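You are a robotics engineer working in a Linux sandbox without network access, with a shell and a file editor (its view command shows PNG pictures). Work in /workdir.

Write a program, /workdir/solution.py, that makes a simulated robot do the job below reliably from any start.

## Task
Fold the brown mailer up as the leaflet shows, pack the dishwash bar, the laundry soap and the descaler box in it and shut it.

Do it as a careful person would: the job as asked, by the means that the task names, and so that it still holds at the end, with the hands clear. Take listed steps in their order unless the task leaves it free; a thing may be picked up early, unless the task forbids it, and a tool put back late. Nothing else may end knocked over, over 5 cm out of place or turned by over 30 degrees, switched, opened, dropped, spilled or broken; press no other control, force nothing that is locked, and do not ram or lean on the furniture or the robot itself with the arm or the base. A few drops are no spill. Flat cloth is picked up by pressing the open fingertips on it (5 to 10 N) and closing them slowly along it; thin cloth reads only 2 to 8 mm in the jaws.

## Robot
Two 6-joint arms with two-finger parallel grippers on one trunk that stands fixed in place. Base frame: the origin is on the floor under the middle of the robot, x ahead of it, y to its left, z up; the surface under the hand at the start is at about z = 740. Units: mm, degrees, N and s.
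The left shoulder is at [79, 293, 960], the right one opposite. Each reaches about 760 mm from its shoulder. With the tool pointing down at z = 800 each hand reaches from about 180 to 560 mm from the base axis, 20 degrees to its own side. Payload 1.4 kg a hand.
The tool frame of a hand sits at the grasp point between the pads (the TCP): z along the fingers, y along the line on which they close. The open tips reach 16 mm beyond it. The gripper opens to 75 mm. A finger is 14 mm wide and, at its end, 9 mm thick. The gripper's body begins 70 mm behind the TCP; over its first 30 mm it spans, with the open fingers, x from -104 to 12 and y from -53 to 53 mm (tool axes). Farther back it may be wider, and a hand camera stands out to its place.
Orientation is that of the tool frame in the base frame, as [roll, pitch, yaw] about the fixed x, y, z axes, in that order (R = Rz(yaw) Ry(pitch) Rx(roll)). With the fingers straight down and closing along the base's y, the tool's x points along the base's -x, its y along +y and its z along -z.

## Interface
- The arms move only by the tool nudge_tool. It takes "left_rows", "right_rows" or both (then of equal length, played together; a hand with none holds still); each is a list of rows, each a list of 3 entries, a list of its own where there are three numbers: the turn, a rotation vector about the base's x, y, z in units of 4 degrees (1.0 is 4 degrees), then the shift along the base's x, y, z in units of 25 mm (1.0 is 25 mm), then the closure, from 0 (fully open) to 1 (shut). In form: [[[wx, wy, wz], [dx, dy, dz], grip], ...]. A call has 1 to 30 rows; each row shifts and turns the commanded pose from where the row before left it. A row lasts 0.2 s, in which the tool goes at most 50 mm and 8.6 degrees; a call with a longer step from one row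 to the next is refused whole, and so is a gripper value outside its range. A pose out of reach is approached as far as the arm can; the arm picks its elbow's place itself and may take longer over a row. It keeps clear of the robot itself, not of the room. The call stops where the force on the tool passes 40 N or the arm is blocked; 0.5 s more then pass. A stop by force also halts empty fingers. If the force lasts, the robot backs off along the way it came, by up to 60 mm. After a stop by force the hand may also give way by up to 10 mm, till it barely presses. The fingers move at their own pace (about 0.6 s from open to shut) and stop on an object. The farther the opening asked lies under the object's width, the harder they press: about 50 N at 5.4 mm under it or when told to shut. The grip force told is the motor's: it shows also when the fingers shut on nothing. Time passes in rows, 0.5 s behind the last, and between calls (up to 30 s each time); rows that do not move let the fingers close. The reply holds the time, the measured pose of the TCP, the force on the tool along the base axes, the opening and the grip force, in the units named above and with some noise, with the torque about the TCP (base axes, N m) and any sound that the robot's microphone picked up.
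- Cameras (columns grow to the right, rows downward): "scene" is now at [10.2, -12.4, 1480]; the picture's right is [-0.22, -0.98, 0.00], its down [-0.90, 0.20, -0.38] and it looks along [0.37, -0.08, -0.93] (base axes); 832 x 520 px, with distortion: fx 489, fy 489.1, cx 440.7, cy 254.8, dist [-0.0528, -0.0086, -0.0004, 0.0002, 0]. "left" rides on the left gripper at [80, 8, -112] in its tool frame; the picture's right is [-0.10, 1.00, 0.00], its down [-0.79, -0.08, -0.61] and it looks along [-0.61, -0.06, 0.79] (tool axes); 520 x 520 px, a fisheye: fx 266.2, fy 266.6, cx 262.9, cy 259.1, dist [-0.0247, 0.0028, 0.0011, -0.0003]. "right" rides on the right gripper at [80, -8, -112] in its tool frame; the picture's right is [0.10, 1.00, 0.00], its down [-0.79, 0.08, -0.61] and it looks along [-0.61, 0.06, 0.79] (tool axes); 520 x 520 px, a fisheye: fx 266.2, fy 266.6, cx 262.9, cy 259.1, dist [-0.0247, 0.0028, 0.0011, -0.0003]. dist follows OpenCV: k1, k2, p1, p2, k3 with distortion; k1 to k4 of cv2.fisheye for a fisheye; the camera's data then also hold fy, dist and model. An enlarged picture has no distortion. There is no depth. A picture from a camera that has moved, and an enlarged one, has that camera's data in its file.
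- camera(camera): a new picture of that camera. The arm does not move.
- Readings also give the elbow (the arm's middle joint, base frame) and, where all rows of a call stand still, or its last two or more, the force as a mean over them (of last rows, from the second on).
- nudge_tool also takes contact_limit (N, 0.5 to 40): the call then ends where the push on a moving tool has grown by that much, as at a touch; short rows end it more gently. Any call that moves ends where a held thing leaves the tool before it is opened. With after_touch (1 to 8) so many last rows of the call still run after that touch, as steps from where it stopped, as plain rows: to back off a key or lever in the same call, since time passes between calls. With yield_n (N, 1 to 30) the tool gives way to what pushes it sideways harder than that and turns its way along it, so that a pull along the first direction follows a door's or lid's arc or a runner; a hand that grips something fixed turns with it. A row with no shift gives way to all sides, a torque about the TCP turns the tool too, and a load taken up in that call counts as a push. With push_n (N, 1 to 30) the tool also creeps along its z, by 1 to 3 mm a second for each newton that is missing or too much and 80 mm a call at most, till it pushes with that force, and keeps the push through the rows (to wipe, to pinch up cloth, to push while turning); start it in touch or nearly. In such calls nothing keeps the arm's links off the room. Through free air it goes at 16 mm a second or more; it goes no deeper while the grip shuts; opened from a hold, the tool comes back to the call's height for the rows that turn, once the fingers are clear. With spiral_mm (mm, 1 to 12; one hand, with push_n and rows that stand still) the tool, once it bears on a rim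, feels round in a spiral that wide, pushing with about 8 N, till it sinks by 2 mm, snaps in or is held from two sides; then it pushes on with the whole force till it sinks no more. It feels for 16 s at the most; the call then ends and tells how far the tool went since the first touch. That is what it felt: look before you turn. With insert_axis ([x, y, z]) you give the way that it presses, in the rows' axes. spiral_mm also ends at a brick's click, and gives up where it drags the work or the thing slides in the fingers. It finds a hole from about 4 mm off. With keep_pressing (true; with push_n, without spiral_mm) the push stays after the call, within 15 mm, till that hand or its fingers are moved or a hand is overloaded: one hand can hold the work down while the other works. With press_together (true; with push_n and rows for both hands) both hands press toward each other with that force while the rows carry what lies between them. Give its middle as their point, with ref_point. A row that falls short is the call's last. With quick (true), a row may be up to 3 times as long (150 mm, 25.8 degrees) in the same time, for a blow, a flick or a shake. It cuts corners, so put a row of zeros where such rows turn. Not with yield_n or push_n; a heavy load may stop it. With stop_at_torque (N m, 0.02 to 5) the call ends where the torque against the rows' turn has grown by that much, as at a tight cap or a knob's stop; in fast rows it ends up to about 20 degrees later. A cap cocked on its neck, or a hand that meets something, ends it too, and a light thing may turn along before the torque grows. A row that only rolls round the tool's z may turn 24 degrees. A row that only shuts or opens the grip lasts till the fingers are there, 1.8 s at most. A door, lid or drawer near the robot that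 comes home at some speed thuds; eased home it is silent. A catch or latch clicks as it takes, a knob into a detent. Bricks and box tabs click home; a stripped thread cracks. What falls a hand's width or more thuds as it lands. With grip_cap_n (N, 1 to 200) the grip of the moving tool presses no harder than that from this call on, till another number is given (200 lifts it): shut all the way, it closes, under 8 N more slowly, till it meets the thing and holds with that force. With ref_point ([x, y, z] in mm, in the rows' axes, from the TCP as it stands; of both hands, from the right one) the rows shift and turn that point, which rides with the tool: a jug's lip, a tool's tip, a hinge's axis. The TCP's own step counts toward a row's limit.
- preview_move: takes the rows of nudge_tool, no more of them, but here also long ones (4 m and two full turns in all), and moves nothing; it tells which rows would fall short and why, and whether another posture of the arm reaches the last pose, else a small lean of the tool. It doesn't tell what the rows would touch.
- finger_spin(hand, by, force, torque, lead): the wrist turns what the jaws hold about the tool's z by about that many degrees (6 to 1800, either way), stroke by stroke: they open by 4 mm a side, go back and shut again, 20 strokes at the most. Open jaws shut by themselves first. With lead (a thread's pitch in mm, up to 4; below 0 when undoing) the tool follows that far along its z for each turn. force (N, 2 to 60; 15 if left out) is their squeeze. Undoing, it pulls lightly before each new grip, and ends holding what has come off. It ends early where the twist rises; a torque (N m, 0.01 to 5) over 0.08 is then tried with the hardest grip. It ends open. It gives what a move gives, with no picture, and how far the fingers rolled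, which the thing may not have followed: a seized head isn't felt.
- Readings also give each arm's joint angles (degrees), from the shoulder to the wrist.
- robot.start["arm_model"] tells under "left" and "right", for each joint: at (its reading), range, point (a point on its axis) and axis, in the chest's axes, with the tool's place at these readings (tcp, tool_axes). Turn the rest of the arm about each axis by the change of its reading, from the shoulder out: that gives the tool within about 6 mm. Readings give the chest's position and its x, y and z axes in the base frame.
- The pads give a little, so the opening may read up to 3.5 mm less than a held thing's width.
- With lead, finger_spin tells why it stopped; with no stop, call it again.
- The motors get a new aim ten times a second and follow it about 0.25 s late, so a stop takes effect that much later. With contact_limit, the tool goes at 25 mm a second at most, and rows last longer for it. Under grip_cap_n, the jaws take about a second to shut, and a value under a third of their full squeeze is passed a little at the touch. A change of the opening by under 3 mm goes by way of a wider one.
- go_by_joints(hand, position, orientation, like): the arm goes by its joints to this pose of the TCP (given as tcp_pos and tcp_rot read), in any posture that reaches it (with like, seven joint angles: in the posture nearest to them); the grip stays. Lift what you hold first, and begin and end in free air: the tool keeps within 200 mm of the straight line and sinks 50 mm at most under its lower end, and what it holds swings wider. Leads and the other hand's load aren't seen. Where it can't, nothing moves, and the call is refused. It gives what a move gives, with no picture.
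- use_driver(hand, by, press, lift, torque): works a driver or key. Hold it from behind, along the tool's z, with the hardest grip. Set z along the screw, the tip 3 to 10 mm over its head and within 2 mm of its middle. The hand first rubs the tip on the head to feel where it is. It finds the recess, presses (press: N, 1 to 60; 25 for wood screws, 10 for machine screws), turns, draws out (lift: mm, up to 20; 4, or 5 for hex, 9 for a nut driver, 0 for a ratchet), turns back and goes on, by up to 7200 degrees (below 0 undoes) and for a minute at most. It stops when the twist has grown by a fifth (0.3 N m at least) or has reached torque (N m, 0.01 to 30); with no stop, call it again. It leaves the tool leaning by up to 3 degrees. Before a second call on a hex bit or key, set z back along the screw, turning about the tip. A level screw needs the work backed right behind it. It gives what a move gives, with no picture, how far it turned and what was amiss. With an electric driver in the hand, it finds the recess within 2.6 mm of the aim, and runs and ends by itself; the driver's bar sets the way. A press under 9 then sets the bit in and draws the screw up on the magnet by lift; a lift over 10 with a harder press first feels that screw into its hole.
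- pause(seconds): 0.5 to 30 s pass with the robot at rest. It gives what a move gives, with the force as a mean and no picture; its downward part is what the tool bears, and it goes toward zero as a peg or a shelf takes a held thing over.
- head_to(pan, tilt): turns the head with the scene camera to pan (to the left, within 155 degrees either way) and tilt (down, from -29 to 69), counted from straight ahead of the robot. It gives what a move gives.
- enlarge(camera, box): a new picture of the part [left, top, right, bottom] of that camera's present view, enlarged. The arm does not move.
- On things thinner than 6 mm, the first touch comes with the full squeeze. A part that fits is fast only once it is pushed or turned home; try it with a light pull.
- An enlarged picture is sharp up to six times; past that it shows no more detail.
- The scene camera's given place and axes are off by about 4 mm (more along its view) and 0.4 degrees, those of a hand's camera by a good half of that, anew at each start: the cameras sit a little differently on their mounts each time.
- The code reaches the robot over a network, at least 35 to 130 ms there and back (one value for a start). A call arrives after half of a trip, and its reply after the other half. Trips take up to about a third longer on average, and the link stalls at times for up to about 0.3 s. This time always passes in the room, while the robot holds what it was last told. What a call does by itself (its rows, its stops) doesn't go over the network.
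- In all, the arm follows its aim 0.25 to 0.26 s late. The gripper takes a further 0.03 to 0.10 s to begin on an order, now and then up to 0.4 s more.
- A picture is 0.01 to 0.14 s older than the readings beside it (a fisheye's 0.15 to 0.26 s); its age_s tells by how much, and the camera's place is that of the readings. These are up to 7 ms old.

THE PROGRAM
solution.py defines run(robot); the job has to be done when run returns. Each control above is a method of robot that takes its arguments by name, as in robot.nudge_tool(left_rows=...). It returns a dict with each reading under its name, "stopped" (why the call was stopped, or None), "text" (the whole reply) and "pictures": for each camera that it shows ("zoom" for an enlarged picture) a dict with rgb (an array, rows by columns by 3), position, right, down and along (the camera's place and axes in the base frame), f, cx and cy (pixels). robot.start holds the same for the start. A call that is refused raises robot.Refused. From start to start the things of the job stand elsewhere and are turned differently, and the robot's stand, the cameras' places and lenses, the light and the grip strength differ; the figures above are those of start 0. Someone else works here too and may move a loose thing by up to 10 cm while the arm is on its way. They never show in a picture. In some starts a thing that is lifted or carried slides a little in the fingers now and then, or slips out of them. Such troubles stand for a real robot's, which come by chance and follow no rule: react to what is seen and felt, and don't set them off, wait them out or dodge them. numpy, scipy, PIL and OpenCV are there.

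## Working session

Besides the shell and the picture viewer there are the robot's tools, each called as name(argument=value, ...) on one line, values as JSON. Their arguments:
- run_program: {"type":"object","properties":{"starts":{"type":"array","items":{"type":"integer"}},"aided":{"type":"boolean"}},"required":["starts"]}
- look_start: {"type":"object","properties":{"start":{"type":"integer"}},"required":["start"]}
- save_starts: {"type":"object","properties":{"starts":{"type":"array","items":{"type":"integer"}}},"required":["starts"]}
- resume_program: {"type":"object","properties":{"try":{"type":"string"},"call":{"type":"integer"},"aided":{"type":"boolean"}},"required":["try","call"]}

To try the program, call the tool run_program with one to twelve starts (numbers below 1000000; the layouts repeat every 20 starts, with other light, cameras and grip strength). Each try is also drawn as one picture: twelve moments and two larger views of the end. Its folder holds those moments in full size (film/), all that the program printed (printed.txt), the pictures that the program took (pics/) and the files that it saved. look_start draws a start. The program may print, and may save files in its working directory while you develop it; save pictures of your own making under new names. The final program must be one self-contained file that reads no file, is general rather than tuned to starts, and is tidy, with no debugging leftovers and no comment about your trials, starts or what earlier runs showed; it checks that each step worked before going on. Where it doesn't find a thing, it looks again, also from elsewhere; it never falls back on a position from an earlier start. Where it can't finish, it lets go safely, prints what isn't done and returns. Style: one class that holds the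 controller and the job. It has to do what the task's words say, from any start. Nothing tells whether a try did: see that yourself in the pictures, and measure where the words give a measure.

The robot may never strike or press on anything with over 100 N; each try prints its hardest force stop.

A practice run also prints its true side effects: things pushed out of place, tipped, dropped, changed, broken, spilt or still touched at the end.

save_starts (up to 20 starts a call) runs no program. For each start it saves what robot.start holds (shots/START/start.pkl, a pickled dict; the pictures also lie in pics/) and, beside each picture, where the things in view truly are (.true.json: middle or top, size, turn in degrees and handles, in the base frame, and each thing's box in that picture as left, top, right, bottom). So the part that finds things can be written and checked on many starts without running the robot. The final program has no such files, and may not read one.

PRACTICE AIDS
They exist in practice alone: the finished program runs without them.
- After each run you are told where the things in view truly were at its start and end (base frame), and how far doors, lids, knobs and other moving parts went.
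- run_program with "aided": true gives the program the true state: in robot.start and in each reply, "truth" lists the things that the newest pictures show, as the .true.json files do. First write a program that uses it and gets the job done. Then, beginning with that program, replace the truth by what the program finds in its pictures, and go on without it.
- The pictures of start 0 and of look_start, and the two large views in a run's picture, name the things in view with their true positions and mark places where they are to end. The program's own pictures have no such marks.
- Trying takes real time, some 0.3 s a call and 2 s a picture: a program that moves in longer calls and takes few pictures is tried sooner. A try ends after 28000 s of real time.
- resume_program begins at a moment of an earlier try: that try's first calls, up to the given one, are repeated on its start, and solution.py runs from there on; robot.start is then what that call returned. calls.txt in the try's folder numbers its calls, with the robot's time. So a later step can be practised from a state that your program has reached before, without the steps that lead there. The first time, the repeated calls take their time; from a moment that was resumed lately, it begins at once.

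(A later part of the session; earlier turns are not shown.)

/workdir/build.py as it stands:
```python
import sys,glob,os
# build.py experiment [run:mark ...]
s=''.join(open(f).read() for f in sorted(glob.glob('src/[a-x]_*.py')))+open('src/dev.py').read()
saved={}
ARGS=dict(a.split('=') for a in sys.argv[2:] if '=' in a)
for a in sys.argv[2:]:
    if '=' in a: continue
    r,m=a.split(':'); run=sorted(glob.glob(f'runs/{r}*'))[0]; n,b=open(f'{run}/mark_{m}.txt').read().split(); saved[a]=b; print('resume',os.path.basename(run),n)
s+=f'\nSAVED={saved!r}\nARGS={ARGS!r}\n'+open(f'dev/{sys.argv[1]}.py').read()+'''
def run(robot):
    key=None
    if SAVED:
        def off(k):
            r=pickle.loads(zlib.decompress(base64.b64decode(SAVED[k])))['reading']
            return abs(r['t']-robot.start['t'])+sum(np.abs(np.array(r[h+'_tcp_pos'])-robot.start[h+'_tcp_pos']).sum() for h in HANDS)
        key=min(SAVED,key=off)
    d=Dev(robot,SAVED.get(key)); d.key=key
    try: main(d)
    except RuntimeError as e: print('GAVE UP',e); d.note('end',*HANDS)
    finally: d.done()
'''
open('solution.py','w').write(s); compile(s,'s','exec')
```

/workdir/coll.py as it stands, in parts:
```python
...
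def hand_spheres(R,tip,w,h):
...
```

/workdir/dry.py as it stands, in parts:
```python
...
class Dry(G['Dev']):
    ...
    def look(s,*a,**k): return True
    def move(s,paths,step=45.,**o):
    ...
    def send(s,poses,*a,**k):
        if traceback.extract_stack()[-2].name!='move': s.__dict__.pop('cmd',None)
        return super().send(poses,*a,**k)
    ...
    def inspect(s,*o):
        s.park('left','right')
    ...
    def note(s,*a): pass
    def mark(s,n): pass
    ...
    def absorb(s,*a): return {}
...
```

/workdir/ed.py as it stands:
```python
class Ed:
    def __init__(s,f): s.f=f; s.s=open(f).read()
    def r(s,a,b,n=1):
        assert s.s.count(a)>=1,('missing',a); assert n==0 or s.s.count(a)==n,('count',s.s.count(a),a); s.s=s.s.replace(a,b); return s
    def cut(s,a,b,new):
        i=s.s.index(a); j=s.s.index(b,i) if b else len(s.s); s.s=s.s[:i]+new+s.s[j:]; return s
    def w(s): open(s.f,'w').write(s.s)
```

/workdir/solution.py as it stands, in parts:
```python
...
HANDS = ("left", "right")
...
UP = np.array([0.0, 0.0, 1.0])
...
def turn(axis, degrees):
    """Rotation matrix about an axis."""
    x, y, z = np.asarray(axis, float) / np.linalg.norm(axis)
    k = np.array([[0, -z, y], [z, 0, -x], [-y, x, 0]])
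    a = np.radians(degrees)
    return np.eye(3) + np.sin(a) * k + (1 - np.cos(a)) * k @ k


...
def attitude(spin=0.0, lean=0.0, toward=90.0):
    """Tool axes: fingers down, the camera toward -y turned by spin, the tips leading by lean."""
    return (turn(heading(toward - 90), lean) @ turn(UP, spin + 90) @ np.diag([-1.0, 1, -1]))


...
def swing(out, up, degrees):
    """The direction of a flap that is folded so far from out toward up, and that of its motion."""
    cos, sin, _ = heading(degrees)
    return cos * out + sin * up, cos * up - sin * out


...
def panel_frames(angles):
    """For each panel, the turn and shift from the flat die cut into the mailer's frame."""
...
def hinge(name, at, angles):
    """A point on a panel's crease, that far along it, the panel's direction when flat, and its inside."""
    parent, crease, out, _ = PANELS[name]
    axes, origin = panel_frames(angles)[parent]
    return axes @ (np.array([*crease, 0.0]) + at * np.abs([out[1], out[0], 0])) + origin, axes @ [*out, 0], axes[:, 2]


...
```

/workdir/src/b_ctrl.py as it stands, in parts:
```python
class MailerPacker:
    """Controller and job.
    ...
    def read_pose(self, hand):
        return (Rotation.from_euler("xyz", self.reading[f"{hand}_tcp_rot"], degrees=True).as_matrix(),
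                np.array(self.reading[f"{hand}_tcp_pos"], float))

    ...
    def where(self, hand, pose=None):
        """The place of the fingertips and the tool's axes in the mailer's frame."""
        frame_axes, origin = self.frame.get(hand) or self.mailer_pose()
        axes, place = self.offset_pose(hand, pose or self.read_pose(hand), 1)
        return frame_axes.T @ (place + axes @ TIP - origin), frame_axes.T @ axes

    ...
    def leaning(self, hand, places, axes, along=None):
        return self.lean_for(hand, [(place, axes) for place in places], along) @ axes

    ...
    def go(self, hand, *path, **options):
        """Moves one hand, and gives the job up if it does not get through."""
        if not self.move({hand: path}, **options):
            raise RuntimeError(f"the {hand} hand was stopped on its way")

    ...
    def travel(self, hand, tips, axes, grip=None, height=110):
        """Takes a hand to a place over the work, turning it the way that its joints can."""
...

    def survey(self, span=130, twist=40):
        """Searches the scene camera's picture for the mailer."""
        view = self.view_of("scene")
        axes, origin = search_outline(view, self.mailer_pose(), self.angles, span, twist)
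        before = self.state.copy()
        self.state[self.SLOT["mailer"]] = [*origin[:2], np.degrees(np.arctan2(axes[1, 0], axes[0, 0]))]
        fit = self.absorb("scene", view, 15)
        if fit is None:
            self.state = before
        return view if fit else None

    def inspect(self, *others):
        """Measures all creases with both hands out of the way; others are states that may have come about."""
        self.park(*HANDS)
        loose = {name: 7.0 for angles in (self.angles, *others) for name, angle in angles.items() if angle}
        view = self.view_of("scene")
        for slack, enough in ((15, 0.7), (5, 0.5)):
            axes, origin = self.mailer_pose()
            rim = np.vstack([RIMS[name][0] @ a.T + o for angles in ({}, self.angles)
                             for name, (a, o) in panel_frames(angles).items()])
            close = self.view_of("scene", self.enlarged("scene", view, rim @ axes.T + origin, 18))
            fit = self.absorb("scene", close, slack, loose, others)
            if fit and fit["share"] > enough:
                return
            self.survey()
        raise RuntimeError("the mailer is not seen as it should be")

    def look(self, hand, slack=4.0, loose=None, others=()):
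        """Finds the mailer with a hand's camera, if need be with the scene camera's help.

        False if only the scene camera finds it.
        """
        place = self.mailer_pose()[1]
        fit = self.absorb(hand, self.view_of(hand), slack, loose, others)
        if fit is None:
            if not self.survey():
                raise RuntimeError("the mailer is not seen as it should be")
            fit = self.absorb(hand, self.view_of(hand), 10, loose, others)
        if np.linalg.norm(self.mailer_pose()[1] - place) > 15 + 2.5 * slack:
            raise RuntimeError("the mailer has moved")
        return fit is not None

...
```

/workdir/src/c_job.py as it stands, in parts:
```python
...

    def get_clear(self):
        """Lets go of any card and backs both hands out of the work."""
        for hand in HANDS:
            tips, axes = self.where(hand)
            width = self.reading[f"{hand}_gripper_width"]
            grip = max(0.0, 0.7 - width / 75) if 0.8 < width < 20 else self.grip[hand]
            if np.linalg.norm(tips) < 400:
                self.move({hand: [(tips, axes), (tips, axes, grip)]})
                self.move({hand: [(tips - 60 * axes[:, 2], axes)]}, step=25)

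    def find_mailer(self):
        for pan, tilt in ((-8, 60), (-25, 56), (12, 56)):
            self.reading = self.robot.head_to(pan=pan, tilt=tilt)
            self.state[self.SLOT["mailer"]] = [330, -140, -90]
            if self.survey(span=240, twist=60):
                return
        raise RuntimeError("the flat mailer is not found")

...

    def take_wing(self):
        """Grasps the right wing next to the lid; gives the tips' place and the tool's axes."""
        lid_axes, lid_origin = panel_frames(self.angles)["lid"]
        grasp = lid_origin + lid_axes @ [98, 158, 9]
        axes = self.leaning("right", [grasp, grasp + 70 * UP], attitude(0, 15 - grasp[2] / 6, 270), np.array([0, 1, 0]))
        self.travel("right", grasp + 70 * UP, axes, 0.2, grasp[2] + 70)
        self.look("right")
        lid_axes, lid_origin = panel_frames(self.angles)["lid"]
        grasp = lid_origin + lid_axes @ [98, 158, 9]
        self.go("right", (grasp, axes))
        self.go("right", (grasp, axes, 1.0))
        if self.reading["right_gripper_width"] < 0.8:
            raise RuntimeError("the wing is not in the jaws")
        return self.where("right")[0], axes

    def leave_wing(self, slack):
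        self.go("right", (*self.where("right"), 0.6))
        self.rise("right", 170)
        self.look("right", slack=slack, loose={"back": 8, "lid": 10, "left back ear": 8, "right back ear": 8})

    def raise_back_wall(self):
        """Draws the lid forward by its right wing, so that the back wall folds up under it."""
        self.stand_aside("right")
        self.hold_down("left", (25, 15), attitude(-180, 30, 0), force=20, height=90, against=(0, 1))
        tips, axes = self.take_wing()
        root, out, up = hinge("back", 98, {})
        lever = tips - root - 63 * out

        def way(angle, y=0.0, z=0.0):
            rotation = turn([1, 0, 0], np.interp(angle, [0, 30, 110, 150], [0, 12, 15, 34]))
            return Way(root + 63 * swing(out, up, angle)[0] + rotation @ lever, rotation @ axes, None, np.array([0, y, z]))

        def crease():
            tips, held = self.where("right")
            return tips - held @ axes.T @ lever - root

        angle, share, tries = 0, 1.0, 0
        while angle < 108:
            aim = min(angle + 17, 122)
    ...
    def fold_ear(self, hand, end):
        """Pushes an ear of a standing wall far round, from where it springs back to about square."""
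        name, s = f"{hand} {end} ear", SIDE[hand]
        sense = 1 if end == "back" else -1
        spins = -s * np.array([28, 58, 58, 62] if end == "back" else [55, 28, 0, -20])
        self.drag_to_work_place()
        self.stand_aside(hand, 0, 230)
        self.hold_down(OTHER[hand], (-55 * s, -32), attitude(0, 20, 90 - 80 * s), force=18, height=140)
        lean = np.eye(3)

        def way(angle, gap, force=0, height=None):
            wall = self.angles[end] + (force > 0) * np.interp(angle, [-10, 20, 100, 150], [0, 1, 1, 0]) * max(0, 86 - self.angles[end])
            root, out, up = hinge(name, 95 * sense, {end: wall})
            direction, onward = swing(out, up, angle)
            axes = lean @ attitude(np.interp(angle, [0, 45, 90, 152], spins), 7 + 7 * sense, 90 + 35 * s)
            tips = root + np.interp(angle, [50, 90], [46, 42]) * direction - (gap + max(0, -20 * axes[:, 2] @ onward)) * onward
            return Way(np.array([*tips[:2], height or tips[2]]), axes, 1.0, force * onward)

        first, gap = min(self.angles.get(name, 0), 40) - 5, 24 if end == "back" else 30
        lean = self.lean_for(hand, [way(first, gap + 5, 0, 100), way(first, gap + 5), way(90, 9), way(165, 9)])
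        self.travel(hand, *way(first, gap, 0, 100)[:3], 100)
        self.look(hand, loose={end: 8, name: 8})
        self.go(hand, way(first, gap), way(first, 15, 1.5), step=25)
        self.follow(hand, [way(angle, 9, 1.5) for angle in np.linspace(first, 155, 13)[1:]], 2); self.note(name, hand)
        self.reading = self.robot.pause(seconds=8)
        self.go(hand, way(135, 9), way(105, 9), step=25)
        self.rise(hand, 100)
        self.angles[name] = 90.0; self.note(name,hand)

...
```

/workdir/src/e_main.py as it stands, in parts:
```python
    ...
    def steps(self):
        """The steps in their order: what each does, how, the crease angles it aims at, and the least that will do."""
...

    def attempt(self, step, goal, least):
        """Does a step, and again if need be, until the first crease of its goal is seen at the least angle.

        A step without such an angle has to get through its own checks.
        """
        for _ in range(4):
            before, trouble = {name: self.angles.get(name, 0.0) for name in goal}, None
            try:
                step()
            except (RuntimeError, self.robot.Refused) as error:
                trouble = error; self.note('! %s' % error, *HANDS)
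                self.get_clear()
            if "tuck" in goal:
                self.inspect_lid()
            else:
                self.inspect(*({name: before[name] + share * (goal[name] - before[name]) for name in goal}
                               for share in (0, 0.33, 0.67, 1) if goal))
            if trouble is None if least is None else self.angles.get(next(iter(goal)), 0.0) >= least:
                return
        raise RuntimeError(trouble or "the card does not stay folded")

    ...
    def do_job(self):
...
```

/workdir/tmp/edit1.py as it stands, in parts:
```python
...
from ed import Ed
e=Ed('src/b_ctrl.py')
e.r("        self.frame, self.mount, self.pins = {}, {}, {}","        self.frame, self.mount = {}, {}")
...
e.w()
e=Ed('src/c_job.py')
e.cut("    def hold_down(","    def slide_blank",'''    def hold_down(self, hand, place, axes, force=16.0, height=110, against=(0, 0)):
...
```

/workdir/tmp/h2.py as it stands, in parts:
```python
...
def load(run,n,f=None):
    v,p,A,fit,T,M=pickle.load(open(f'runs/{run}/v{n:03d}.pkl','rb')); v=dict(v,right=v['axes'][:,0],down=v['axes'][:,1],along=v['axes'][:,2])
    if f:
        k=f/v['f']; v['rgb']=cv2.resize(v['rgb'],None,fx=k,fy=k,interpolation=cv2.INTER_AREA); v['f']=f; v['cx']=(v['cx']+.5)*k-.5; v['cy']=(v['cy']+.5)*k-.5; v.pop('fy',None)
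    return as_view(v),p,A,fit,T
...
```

```bash
cd /workdir; cat > tmp/e.py <<'E'
from ed import Ed
e=Ed('src/c_job.py')
e.cut('    def get_clear(self):','    def find_mailer','''    def get_clear(self):
        """Takes the force off both hands at once, lets go of any card and backs out of the work."""
        self.send({hand: [(*self.read_pose(hand), self.grip[hand])] for hand in HANDS}, step=25)
        for hand in HANDS:
            tips, axes = self.where(hand)
            width = self.reading[f"{hand}_gripper_width"]
            grip = max(0.0, 0.7 - width / 75) if 0.8 < width < 20 else self.grip[hand]
            if np.linalg.norm(tips) < 400:
                self.move({hand: [(tips, axes, grip)]})
                self.move({hand: [(tips - 60 * axes[:, 2], axes)]}, step=25)

''')
e.cut('    def take_wing(self):','    def leave_wing','''    def take_wing(self, at=(158, 9), lean=2.5):
        """Grasps the right wing, so far along and over the lid; gives the tips' place and the tool's axes."""
        def grasp():
            axes, origin = panel_frames(self.angles)["lid"]
            return origin + axes @ [98, *at]

        axes = self.leaning("right", [grasp(), grasp() + 70 * UP], attitude(0, lean, 270), np.array([0, 1, 0]))
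        self.travel("right", grasp() + 70 * UP, axes, 0.2, grasp()[2] + 70)
        self.look("right")
        return self.grasp("right", grasp(), axes, "wing"), axes

''')
e.r('''        tips, axes = self.take_wing()
        root, out, up = hinge("back", 98, {})
        lever = tips - root - 63 * out

        def way(angle, y=0.0, z=0.0):
            rotation = turn([1, 0, 0], np.interp(angle, [0, 30, 110, 150], [0, 12, 15, 34]))
''','''        angle = self.angles.get("back", 0.0)
        slope = angle + self.angles.get("lid", 0.0)
        tips, axes = self.take_wing((154, 6), 13 - slope)
        root, out, up = hinge("back", 98, {})
        lever = tips - root - 63 * swing(out, up, angle)[0]

        def way(angle, y=0.0, z=0.0):
            rotation = turn([1, 0, 0], np.interp(angle, [0, 30, 110, 150], [0, 12, 15, 34]) - slope)
''').r('''            return tips - held @ axes.T @ lever - root

        angle, share, tries = 0, 1.0, 0
''','''            return tips - held @ axes.T @ lever - root

        share, tries = 1.0, 0
''').r('24 if end == "back" else 30','24 if end == "back" else 37').w()
e=Ed('src/b_ctrl.py')
e.r('def survey(self, span=130, twist=40):','def survey(self, span=130, twist=40, loose=None, others=()):').r('fit = self.absorb("scene", view, 15)','fit = self.absorb("scene", view, 15, loose, others)').r('''                return
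            self.survey()
''','''                return
            self.survey(loose=loose, others=others)
''').r('            if not self.survey():\n','            if not self.survey(loose=loose):\n').w()
Ed('src/e_main.py').r('''                self.inspect(*({name: before[name] + share * (goal[name] - before[name]) for name in goal}
                               for share in (0, 0.33, 0.67, 1) if goal))
''','''                self.inspect(*self.outcomes(before, goal, trouble))
''').r('''    def attempt(self''','''    @staticmethod
    def outcomes(before, goal, trouble):
        """The crease angles that a step may have left; after trouble, its first crease may have moved alone."""
        ways = [{name: before[name] + share * (goal[name] - before[name]) for name in goal} for share in (0, 0.33, 0.67, 1) if goal]
        return ways + [{**before, **dict([*way.items()][:1])} for way in ways[1:3] if trouble and len(goal) > 1]

    def attempt(self''').w()
E
python3 tmp/e.py; python3 build.py x1; python3 dry.py 28 0 1 4 8 9 12 17 19 | cut -c1-250; cat > tmp/t37.py <<'E'
import pickle,runpy,numpy as np,os,time
G=runpy.run_path('solution.py'); S=pickle.load(open('shots/17/start.pkl','rb'))
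class R: start=S; Refused=Exception
d=G['MailerPacker'](R())
v,p,A,f,T,M=pickle.load(open('runs/121_start37/v129.pkl','rb')); print(A,p[1],M['centre'],M['yaw'])
pic=dict(v,right=v['axes'][:,0],down=v['axes'][:,1],along=v['axes'][:,2])
V=G['as_view'](pic); d.view_of=lambda c,p=None:V
d.state[18:]=[321,-181,-66]; d.angles={'right wing':93,'left wing':94}; d.covariance[18:,18:]=np.eye(3)*4
goal={'back':78,'lid':-78}; O=d.outcomes({'back':0,'lid':0},goal,True); print(O)
t=time.time(); r=d.survey(loose={'back':7,'lid':7},others=O); print(r is not None,d.state[18:],d.angles,time.time()-t)
E
python3 tmp/t37.py
```

```text
start 0
start 1
   DRY reach {'left plate': 16} ['raise_back_wall1051']
   DRY reach {'left plate': 18} ['pack1526', 'take_product41', 'take_product1432', 'travel647']
start 4
start 8
   DRY reach {'left plate': 13} ['raise_back_wall1051']
start 9
start 12
start 17
start 19
   slide descaler box [651. 130. 752.] [ 17.5 -36.   -0. ] (18, np.float64(20.000000000000004))
   slide descaler box [611.1 127.2 752. ] [ 17.5 -36.   -0. ] (18, np.float64(15.000000000000002))
{'lid': 0.0, 'right wing': np.float64(94.29996100660902), 'left wing': np.float64(94.16994724519299)} [ 234.2 -198.5  740. ] [234.0, -194.0, 741.0] -72.0
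[{'back': 0, 'lid': 0}, {'back': 25.740000000000002, 'lid': -25.740000000000002}, {'back': 52.260000000000005, 'lid': -52.260000000000005}, {'back': 78, 'lid': -78}, {'back': 25.740000000000002, 'lid': 0}, {'back': 52.260000000000005, 'lid': 0}]
True [ 231.4 -196.7  -72.3] {'right wing': np.float64(90.5389124885192), 'left wing': np.float64(93.73082725745552), 'back': np.float64(35.83984287494117), 'lid': np.float64(-8.425017812741395)} 0.8780128955841064
```

```bash
cd /workdir; sed -n 1051p solution.py; python3 - <<'E'
import sys,glob,pickle,re,numpy as np
import coll
from scipy.spatial.transform import Rotation as Rot
for d in sorted(glob.glob('runs/119_*')+glob.glob('runs/12[01]_*')):
    L=pickle.load(open(d+'/log.pkl','rb')); best=(99,)
    marks=[(int(n),t) for t,n in re.findall(r'MARK (\w+) (\d+)',open(d+'/notes.txt').read())]
    for n,k,r in L:
        for h in('left','right'):
            if h+'_tcp_pos' not in r: continue
            R=Rot.from_euler('xyz',r[h+'_tcp_rot'],degrees=True).as_matrix(); p=np.array(r[h+'_tcp_pos'])
            if p[0]>330 or p[2]>900: continue
            c=min((round(np.hypot(max(q[0][0]-171,0),max(q[0][2]-828,0))-q[1]),q[2]) for q in coll.hand_spheres(R,p+16*R[:,2],r[h+'_gripper_width'],h))
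            best=min(best,(*c,h,n,next((t for m,t in marks if m>=n),'end')))
    print(d,best)
E
```

```text
        self.go("left", ([-10, -10, 60], attitude(-180, 30, 0)), ([-100, -20, 150], attitude(-150, 30, 0))); self.note('z','right')
runs/119_start11 (28, 'cam', 'left', 394, 'packed')
runs/119_start15 (31, 'body', 'right', 218, 'rfe')
runs/119_start16 (34, 'body', 'left', 129, 'z')
runs/119_start17 (34, 'body', 'right', 235, 'rfe')
runs/119_start18 (34, 'body', 'left', 96, 'z')
runs/119_start9 (43, 'cam', 'right', 332, 'second')
runs/120_start20 (27, 'body', 'left', 96, 'z')
runs/120_start21 (17, 'fin', 'left', 398, 'packed')
runs/120_start22 (29, 'body', 'right', 267, 'rfe')
runs/120_start24 (39, 'cam', 'right', 337, 'right')
runs/120_start28 (28, 'cam', 'left', 428, 'packed')
runs/120_start30 (41, 'body', 'right', 232, 'rfe')
runs/120_start32 (18, 'cam', 'left', 413, 'packed')
runs/120_start39 (33, 'body', 'left', 108, 'z')
runs/121_start23 (36, 'body', 'right', 248, 'rfe')
runs/121_start25 (41, 'cam', 'left', 398, 'packed')
runs/121_start29 (39, 'body', 'right', 250, 'rfe')
runs/121_start36 (34, 'cam', 'left', 418, 'packed')
runs/121_start37 (46, 'body', 'left', 121, 'end')
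runs/121_start59 (21, 'cam', 'left', 406, 'packed')
```

```bash
cd /workdir; cat > tmp/e.py <<'E'
from ed import Ed
Ed('src/c_job.py').r('([-10, -10, 60], attitude(-180, 30, 0)), ([-100, -20, 150], attitude(-150, 30, 0))','([-5, 0, 70], attitude(-180, 30, 0)), ([-100, -10, 160], attitude(-150, 30, 0))').w()
E
python3 tmp/e.py; python3 build.py x1 last=start; python3 dry.py 28 1 8 12 16 | cut -c1-250; cat > dev/x2.py <<'E'
STEPS='wr wl z start front lfe lbe rfe rbe stood right second left packed lid tuck shut'.split()
def main(d):
    d.quiet=('look','touch'); d.hush=True; d.tag='z'
    step=d.steps()[2]; go=d.go; cnt=[0]
    def bad(hand,*p,**o):
        if hand=='right' and o.get('step')==15:
            cnt[0]+=1
            if cnt[0]==5: raise RuntimeError('test')
        return go(hand,*p,**o)
    d.go=bad; d.attempt(*step[1:]); d.mark('z')
    d.tag='start'; d.attempt(*d.steps()[3][1:]); d.mark('start')
E
python3 build.py x2 121_start37:wl 121_start25:wl
```

```text
start 1
start 8
start 12
start 16
resume 121_start37 92
resume 121_start25 92
```

resume_program(try="121_start37", call=92, aided=true)

```text
start 37: the program crashed; ended at 212 s after 52 calls; force stops 0; side effects: none; picture: runs/122_start37/film.png
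truly, at the start (base frame, mm): brown mailer middle [333.0, -169.0, 741.0], turned -89.0 degrees; dishwash bar middle [358.0, 175.0, 752.0], turned -110.0 degrees; brown mailer inside top [337.0, -169.0, 743.0], turned -89.0 degrees; laundry soap middle [439.0, 151.0, 752.0], turned -107.0 degrees; descaler box middle [520.0, 127.0, 752.0], turned -103.0 degrees; brown mailer back wall middle [431.0, -168.0, 741.0], turned to -0.0 degrees (shut 90.0, open 0.0); brown mailer front wall middle [235.0, -170.0, 741.0], turned to 0.0 degrees (shut 90.0, open 0.0); brown mailer right outer wall middle [334.0, -309.0, 741.0], turned to 0.0 degrees (shut 90.0, open 0.0); bath cleaner card middle [296.0, 524.0, 778.0], turned -90.0 degrees; brown mailer right back ear middle [431.0, -303.0, 741.0], turned to 0.0 degrees (shut 90.0, open 0.0); brown mailer right wall top middle [335.0, -344.0, 741.0], turned to 0.0 degrees (shut 90.0, open 0.0); brown mailer right front ear middle [238.0, -305.0, 741.0], turned to 0.0 degrees (shut 90.0, open 0.0); brown mailer left outer wall middle [331.0, -29.0, 741.0], turned to 0.0 degrees (shut 90.0, open 0.0); brown mailer right inner wall middle [335.0, -378.0, 741.0], turned to 0.0 degrees (shut 90.0, open 0.0); brown mailer left back ear middle [428.0, -33.0, 741.0], turned to 0.0 degrees (shut 90.0, open 0.0); brown mailer lid middle [527.0, -167.0, 741.0], turned to -0.0 degrees (shut 90.0, open 0.0)
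truly, at the end (base frame, mm): brown mailer middle [301.0, -193.0, 741.0], turned -67.0 degrees; dishwash bar middle [358.0, 175.0, 752.0], turned -110.0 degrees; brown mailer inside top [305.0, -191.0, 743.0], turned -67.0 degrees; laundry soap middle [439.0, 151.0, 752.0], turned -107.0 degrees; descaler box middle [520.0, 127.0, 752.0], turned -103.0 degrees; bath cleaner card middle [296.0, 524.0, 778.0], turned -90.0 degrees; floor wash card middle [296.0, 636.0, 778.0], turned -90.0 degrees; shelf divider middle [360.0, 347.0, 775.0], turned 0.0 degrees; brown mailer right front ear middle [265.0, -355.0, 742.0], turned to 0.0 degrees (shut 90.0, open 0.0); brown mailer right inner wall middle [383.0, -385.0, 742.0], turned to -0.0 degrees (shut 90.0, open 0.0); shelf divider middle [410.0, 347.0, 775.0], turned 0.0 degrees; brown mailer right wall top middle [370.0, -354.0, 742.0], turned to 0.0 degrees (shut 90.0, open 0.0); brown mailer right outer wall middle [356.0, -321.0, 742.0], turned to 0.0 degrees (shut 90.0, open 0.0); shelf divider middle [460.0, 347.0, 775.0], turned 0.0 degrees; card holder middle [295.0, 692.0, 750.0], turned -90.0 degrees; brown mailer right back ear middle [429.0, -283.0, 769.0], turned to -16.9 degrees (shut 90.0, open 0.0)
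truly, parts that move: brown mailer back wall turns from 90 (shut) to 0 (open) degrees: -0 at the start, -0.1 to 151.2 on the way, 75.7 at the end; brown mailer front wall turns from 90 (shut) to 0 (open) degrees: 0 at the start, 0 to 0.9 on the way, 0.8 at the end; brown mailer right outer wall turns from 90 (shut) to 0 (open) degrees: 0 at the start, 0 to 0.3 on the way, 0 at the end; brown mailer right back ear turns from 90 (shut) to 0 (open) degrees: 0 at the start, -37.8 to 0.2 on the way, -16.9 at the end; brown mailer right wall top turns from 90 (shut) to 0 (open) degrees: 0 at the start, 0 to 0 on the way, 0 at the end; brown mailer right front ear turns from 90 (shut) to 0 (open) degrees: 0 at the start, 0 to 0 on the way, 0 at the end; brown mailer left outer wall turns from 90 (shut) to 0 (open) degrees: 0 at the start, 0 to 0.2 on the way, -0 at the end; brown mailer right inner wall turns from 90 (shut) to 0 (open) degrees: 0 at the start, 0 to 0 on the way, -0 at the end

 107 z ! test
Traceback (most recent call last):
  File "solution.py", line 1812, in run
    try: main(d)
         ~~~~^^^
  File "solution.py", line 1801, in main
    d.go=bad; d.attempt(*step[1:]); d.mark('z')
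                                    ~~~~~~^^^^^
  File "solution.py", line 1735, in mark
    open(f'mark_{name}.txt','w').write(f'{s.robot.n} '+base64.b64encode(zlib.compress(pickle.dumps(D))).decode()); s.summary(name)
                                                                                      ~~~~~~~~~~~~^^^
AttributeError: Can't get local object 'main.<locals>.bad'
```

resume_program(try="121_start25", call=92, aided=true)

```text
start 25: the program crashed; ended at 211 s after 53 calls; force stops 0; side effects: none; picture: runs/123_start25/film.png
truly, at the start (base frame, mm): brown mailer middle [302.0, -256.0, 741.0], turned -55.0 degrees; dishwash bar middle [449.0, 157.0, 752.0], turned 95.0 degrees; brown mailer inside top [305.0, -253.0, 743.0], turned -55.0 degrees; laundry soap middle [365.0, 145.0, 752.0], turned 98.0 degrees; descaler box middle [281.0, 133.0, 752.0], turned 102.0 degrees; shelf divider middle [260.0, 347.0, 775.0], turned 0.0 degrees; shelf divider middle [310.0, 347.0, 775.0], turned 0.0 degrees; shelf divider middle [360.0, 347.0, 775.0], turned 0.0 degrees; bath cleaner card middle [196.0, 524.0, 778.0], turned -90.0 degrees; shelf divider middle [410.0, 347.0, 775.0], turned 0.0 degrees; divider holder middle [360.0, 347.0, 750.0], turned -90.0 degrees; shelf divider middle [460.0, 347.0, 775.0], turned 0.0 degrees; brown mailer back wall middle [382.0, -200.0, 741.0], turned to -0.0 degrees (shut 90.0, open 0.0); floor wash card middle [196.0, 636.0, 778.0], turned -90.0 degrees; brown mailer front wall middle [221.0, -311.0, 741.0], turned to 0.0 degrees (shut 90.0, open 0.0); brown mailer left outer wall middle [222.0, -141.0, 741.0], turned to 0.0 degrees (shut 90.0, open 0.0)
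truly, at the end (base frame, mm): brown mailer middle [288.0, -212.0, 741.0], turned -57.0 degrees; dishwash bar middle [449.0, 157.0, 752.0], turned 95.0 degrees; brown mailer inside top [291.0, -210.0, 743.0], turned -57.0 degrees; laundry soap middle [365.0, 145.0, 752.0], turned 98.0 degrees; descaler box middle [281.0, 133.0, 752.0], turned 102.0 degrees; bath cleaner card middle [196.0, 524.0, 778.0], turned -90.0 degrees; shelf divider middle [260.0, 347.0, 775.0], turned 0.0 degrees; shelf divider middle [310.0, 347.0, 775.0], turned 0.0 degrees; shelf divider middle [360.0, 347.0, 775.0], turned 0.0 degrees; brown mailer right front ear middle [279.0, -377.0, 742.0], turned to 0.1 degrees (shut 90.0, open 0.0); shelf divider middle [410.0, 347.0, 775.0], turned 0.0 degrees; divider holder middle [360.0, 347.0, 750.0], turned -90.0 degrees; brown mailer right inner wall middle [401.0, -388.0, 742.0], turned to -0.0 degrees (shut 90.0, open 0.0); brown mailer right wall top middle [382.0, -359.0, 742.0], turned to 0.0 degrees (shut 90.0, open 0.0); brown mailer right outer wall middle [363.0, -330.0, 742.0], turned to 0.0 degrees (shut 90.0, open 0.0); shelf divider middle [460.0, 347.0, 775.0], turned 0.0 degrees
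truly, parts that move: brown mailer back wall turns from 90 (shut) to 0 (open) degrees: -0 at the start, -0 to 151 on the way, 75.2 at the end; brown mailer front wall turns from 90 (shut) to 0 (open) degrees: 0 at the start, 0 to 2.2 on the way, 1 at the end; brown mailer left outer wall turns from 90 (shut) to 0 (open) degrees: 0 at the start, 0 to 1 on the way, 0.2 at the end; brown mailer right front ear turns from 90 (shut) to 0 (open) degrees: -0 at the start, -0 to 0.2 on the way, 0.1 at the end; brown mailer right wall top turns from 90 (shut) to 0 (open) degrees: 0 at the start, -0.1 to 0 on the way, 0 at the end; brown mailer right outer wall turns from 90 (shut) to 0 (open) degrees: 0 at the start, 0 to 0.5 on the way, 0 at the end; brown mailer right inner wall turns from 90 (shut) to 0 (open) degrees: 0 at the start, -0.1 to 0 on the way, -0 at the end; brown mailer right back ear turns from 90 (shut) to 0 (open) degrees: 0 at the start, -36.8 to 0.2 on the way, -16.6 at the end

 107 z ! test
Traceback (most recent call last):
  File "solution.py", line 1812, in run
    try: main(d)
         ~~~~^^^
  File "solution.py", line 1801, in main
    d.go=bad; d.attempt(*step[1:]); d.mark('z')
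                                    ~~~~~~^^^^^
  File "solution.py", line 1735, in mark
    open(f'mark_{name}.txt','w').write(f'{s.robot.n} '+base64.b64encode(zlib.compress(pickle.dumps(D))).decode()); s.summary(name)
                                                                                      ~~~~~~~~~~~~^^^
AttributeError: Can't get local object 'main.<locals>.bad'
```

```bash
cd /workdir; cat tmp/mv.py; for r in 117 118 119 120 121; do python3 tmp/mv.py $r | cut -c1-260; done
```

```text
import pickle,sys,glob,numpy as np
# true moves of everything but the mailer's panels
for run in sorted(glob.glob(f'runs/{sys.argv[1]}*')):
  last={}; print(run[5:],end=': '); hi=int(sys.argv[2]) if len(sys.argv)>2 else 9999
  for i,k,r in pickle.load(open(run+'/log.pkl','rb')):
    for t in r.get('truth',[]):
        n=t['name']
        if n.startswith('brown mailer') or 'centre' not in t or 'divider' in n or i>hi: continue
        p=np.array(t['centre'])
        if n in last and np.abs(p-last[n]).max()>5 and p[2]<760 and (len(sys.argv)>3 or p[1]>40): print(i,n[:6],last[n][:2].astype(int),'>',p[:2].astype(int),t.get('yaw'),end=' | ')
        if n not in last or np.abs(p-last[n]).max()>5: last[n]=p
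  print()
117_start13: 
117_start19: 475 descal [651 130] > [610 131] -86.0 | 
117_start5: 
117_start6: 
117_start7: 
117_start8: 
118_start10: 
118_start11: 
118_start12: 33 dishwa [590 147] > [581 158] 5.0 | 33 laundr [572 230] > [568 241] 9.0 | 33 descal [555 313] > [555 326] 12.0 | 85 pickin [572 230] > [567 243] 8.0 | 
118_start14: 655 descal [346 190] > [356 188] 108.0 | 656 descal [356 188] > [378 188] 108.0 | 
118_start3: 
118_start9: 
119_start11: 
119_start15: 318 descal [440 239] > [416 257] -98.0 | 392 laundr [357 256] > [348 257] -102.0 | 
119_start16: 
119_start17: 
119_start18: 
119_start9: 431 descal [558  57] > [564  54] -176.0 | 
120_start20: 
120_start21: 
120_start22: 
120_start24: 
120_start28: 
120_start30: 409 laundr [520 291] > [527 290] 87.0 | 430 descal [435 296] > [442 295] 89.0 | 
120_start32: 33 dishwa [590 146] > [583 155] 6.0 | 33 laundr [572 230] > [569 238] 9.0 | 33 descal [555 313] > [555 322] 13.0 | 85 pickin [572 230] > [569 239] 9.0 | 403 dishwa [583 155] > [590 151] 7.0 | 403 laundr [569 238] > [575 235] 10.0 | 403 pickin [569
120_start39: 463 descal [651 130] > [609 126] -87.0 | 
121_start23: 
121_start25: 
121_start29: 323 descal [558  57] > [565  58] -175.0 | 325 laundr [558 142] > [565 143] -178.0 | 344 pickin [558 142] > [565 143] -178.0 | 
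121_start36: 
121_start37: 
121_start59: 437 descal [651 130] > [658 128] -86.0 | 438 descal [658 128] > [615 131] -86.0 | 444 descal [615 131] > [572 132] -86.0 | 
```

```bash
cd /workdir; cat > final.py <<'E'
# assembles the clean program from src/ into the file named on the command line
import glob,re,sys,ast
parts=[open(f).read().rstrip('\n') for f in sorted(glob.glob('src/[a-e]_*.py'))]
s=parts[0]+'\n\n\n'+'\n\n'.join(p.strip('\n') for p in parts[1:])+'\n\n\ndef run(robot):\n    MailerPacker(robot).do_job()\n'
s=re.sub(r'; ?self\.note\(.*\)$','',s,flags=re.M)
assert 'note(' not in s, [l for l in s.split('\n') if 'note(' in l]
ast.parse(s); open(sys.argv[1],'w').write(s)
L=s.split('\n'); print(len(L),'lines; long:',[(i+1,len(l)) for i,l in enumerate(L) if len(l)>120])
names=set(re.findall(r'def (\w+)',s))|set(re.findall(r'^([A-Z_]+) =',s,flags=re.M))
print('unused:',[n for n in names if len(re.findall(r'\b'+n+r'\b',s))<2])
E
python3 final.py tmp/clean.py; python3 -m pyflakes tmp/clean.py; python3 build.py x1
```

```text
1706 lines; long: [(266, 131), (306, 126), (309, 122), (541, 122), (763, 132), (834, 128), (886, 125), (887, 141), (975, 125), (1034, 123), (1125, 135), (1129, 127), (1156, 133), (1159, 125), (1271, 143), (1526, 128), (1572, 125), (1609, 123), (1617, 126), (1649, 134), (1659, 132)]
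unused: ['__init__', 'run']
python3.13: No module named pyflakes
```

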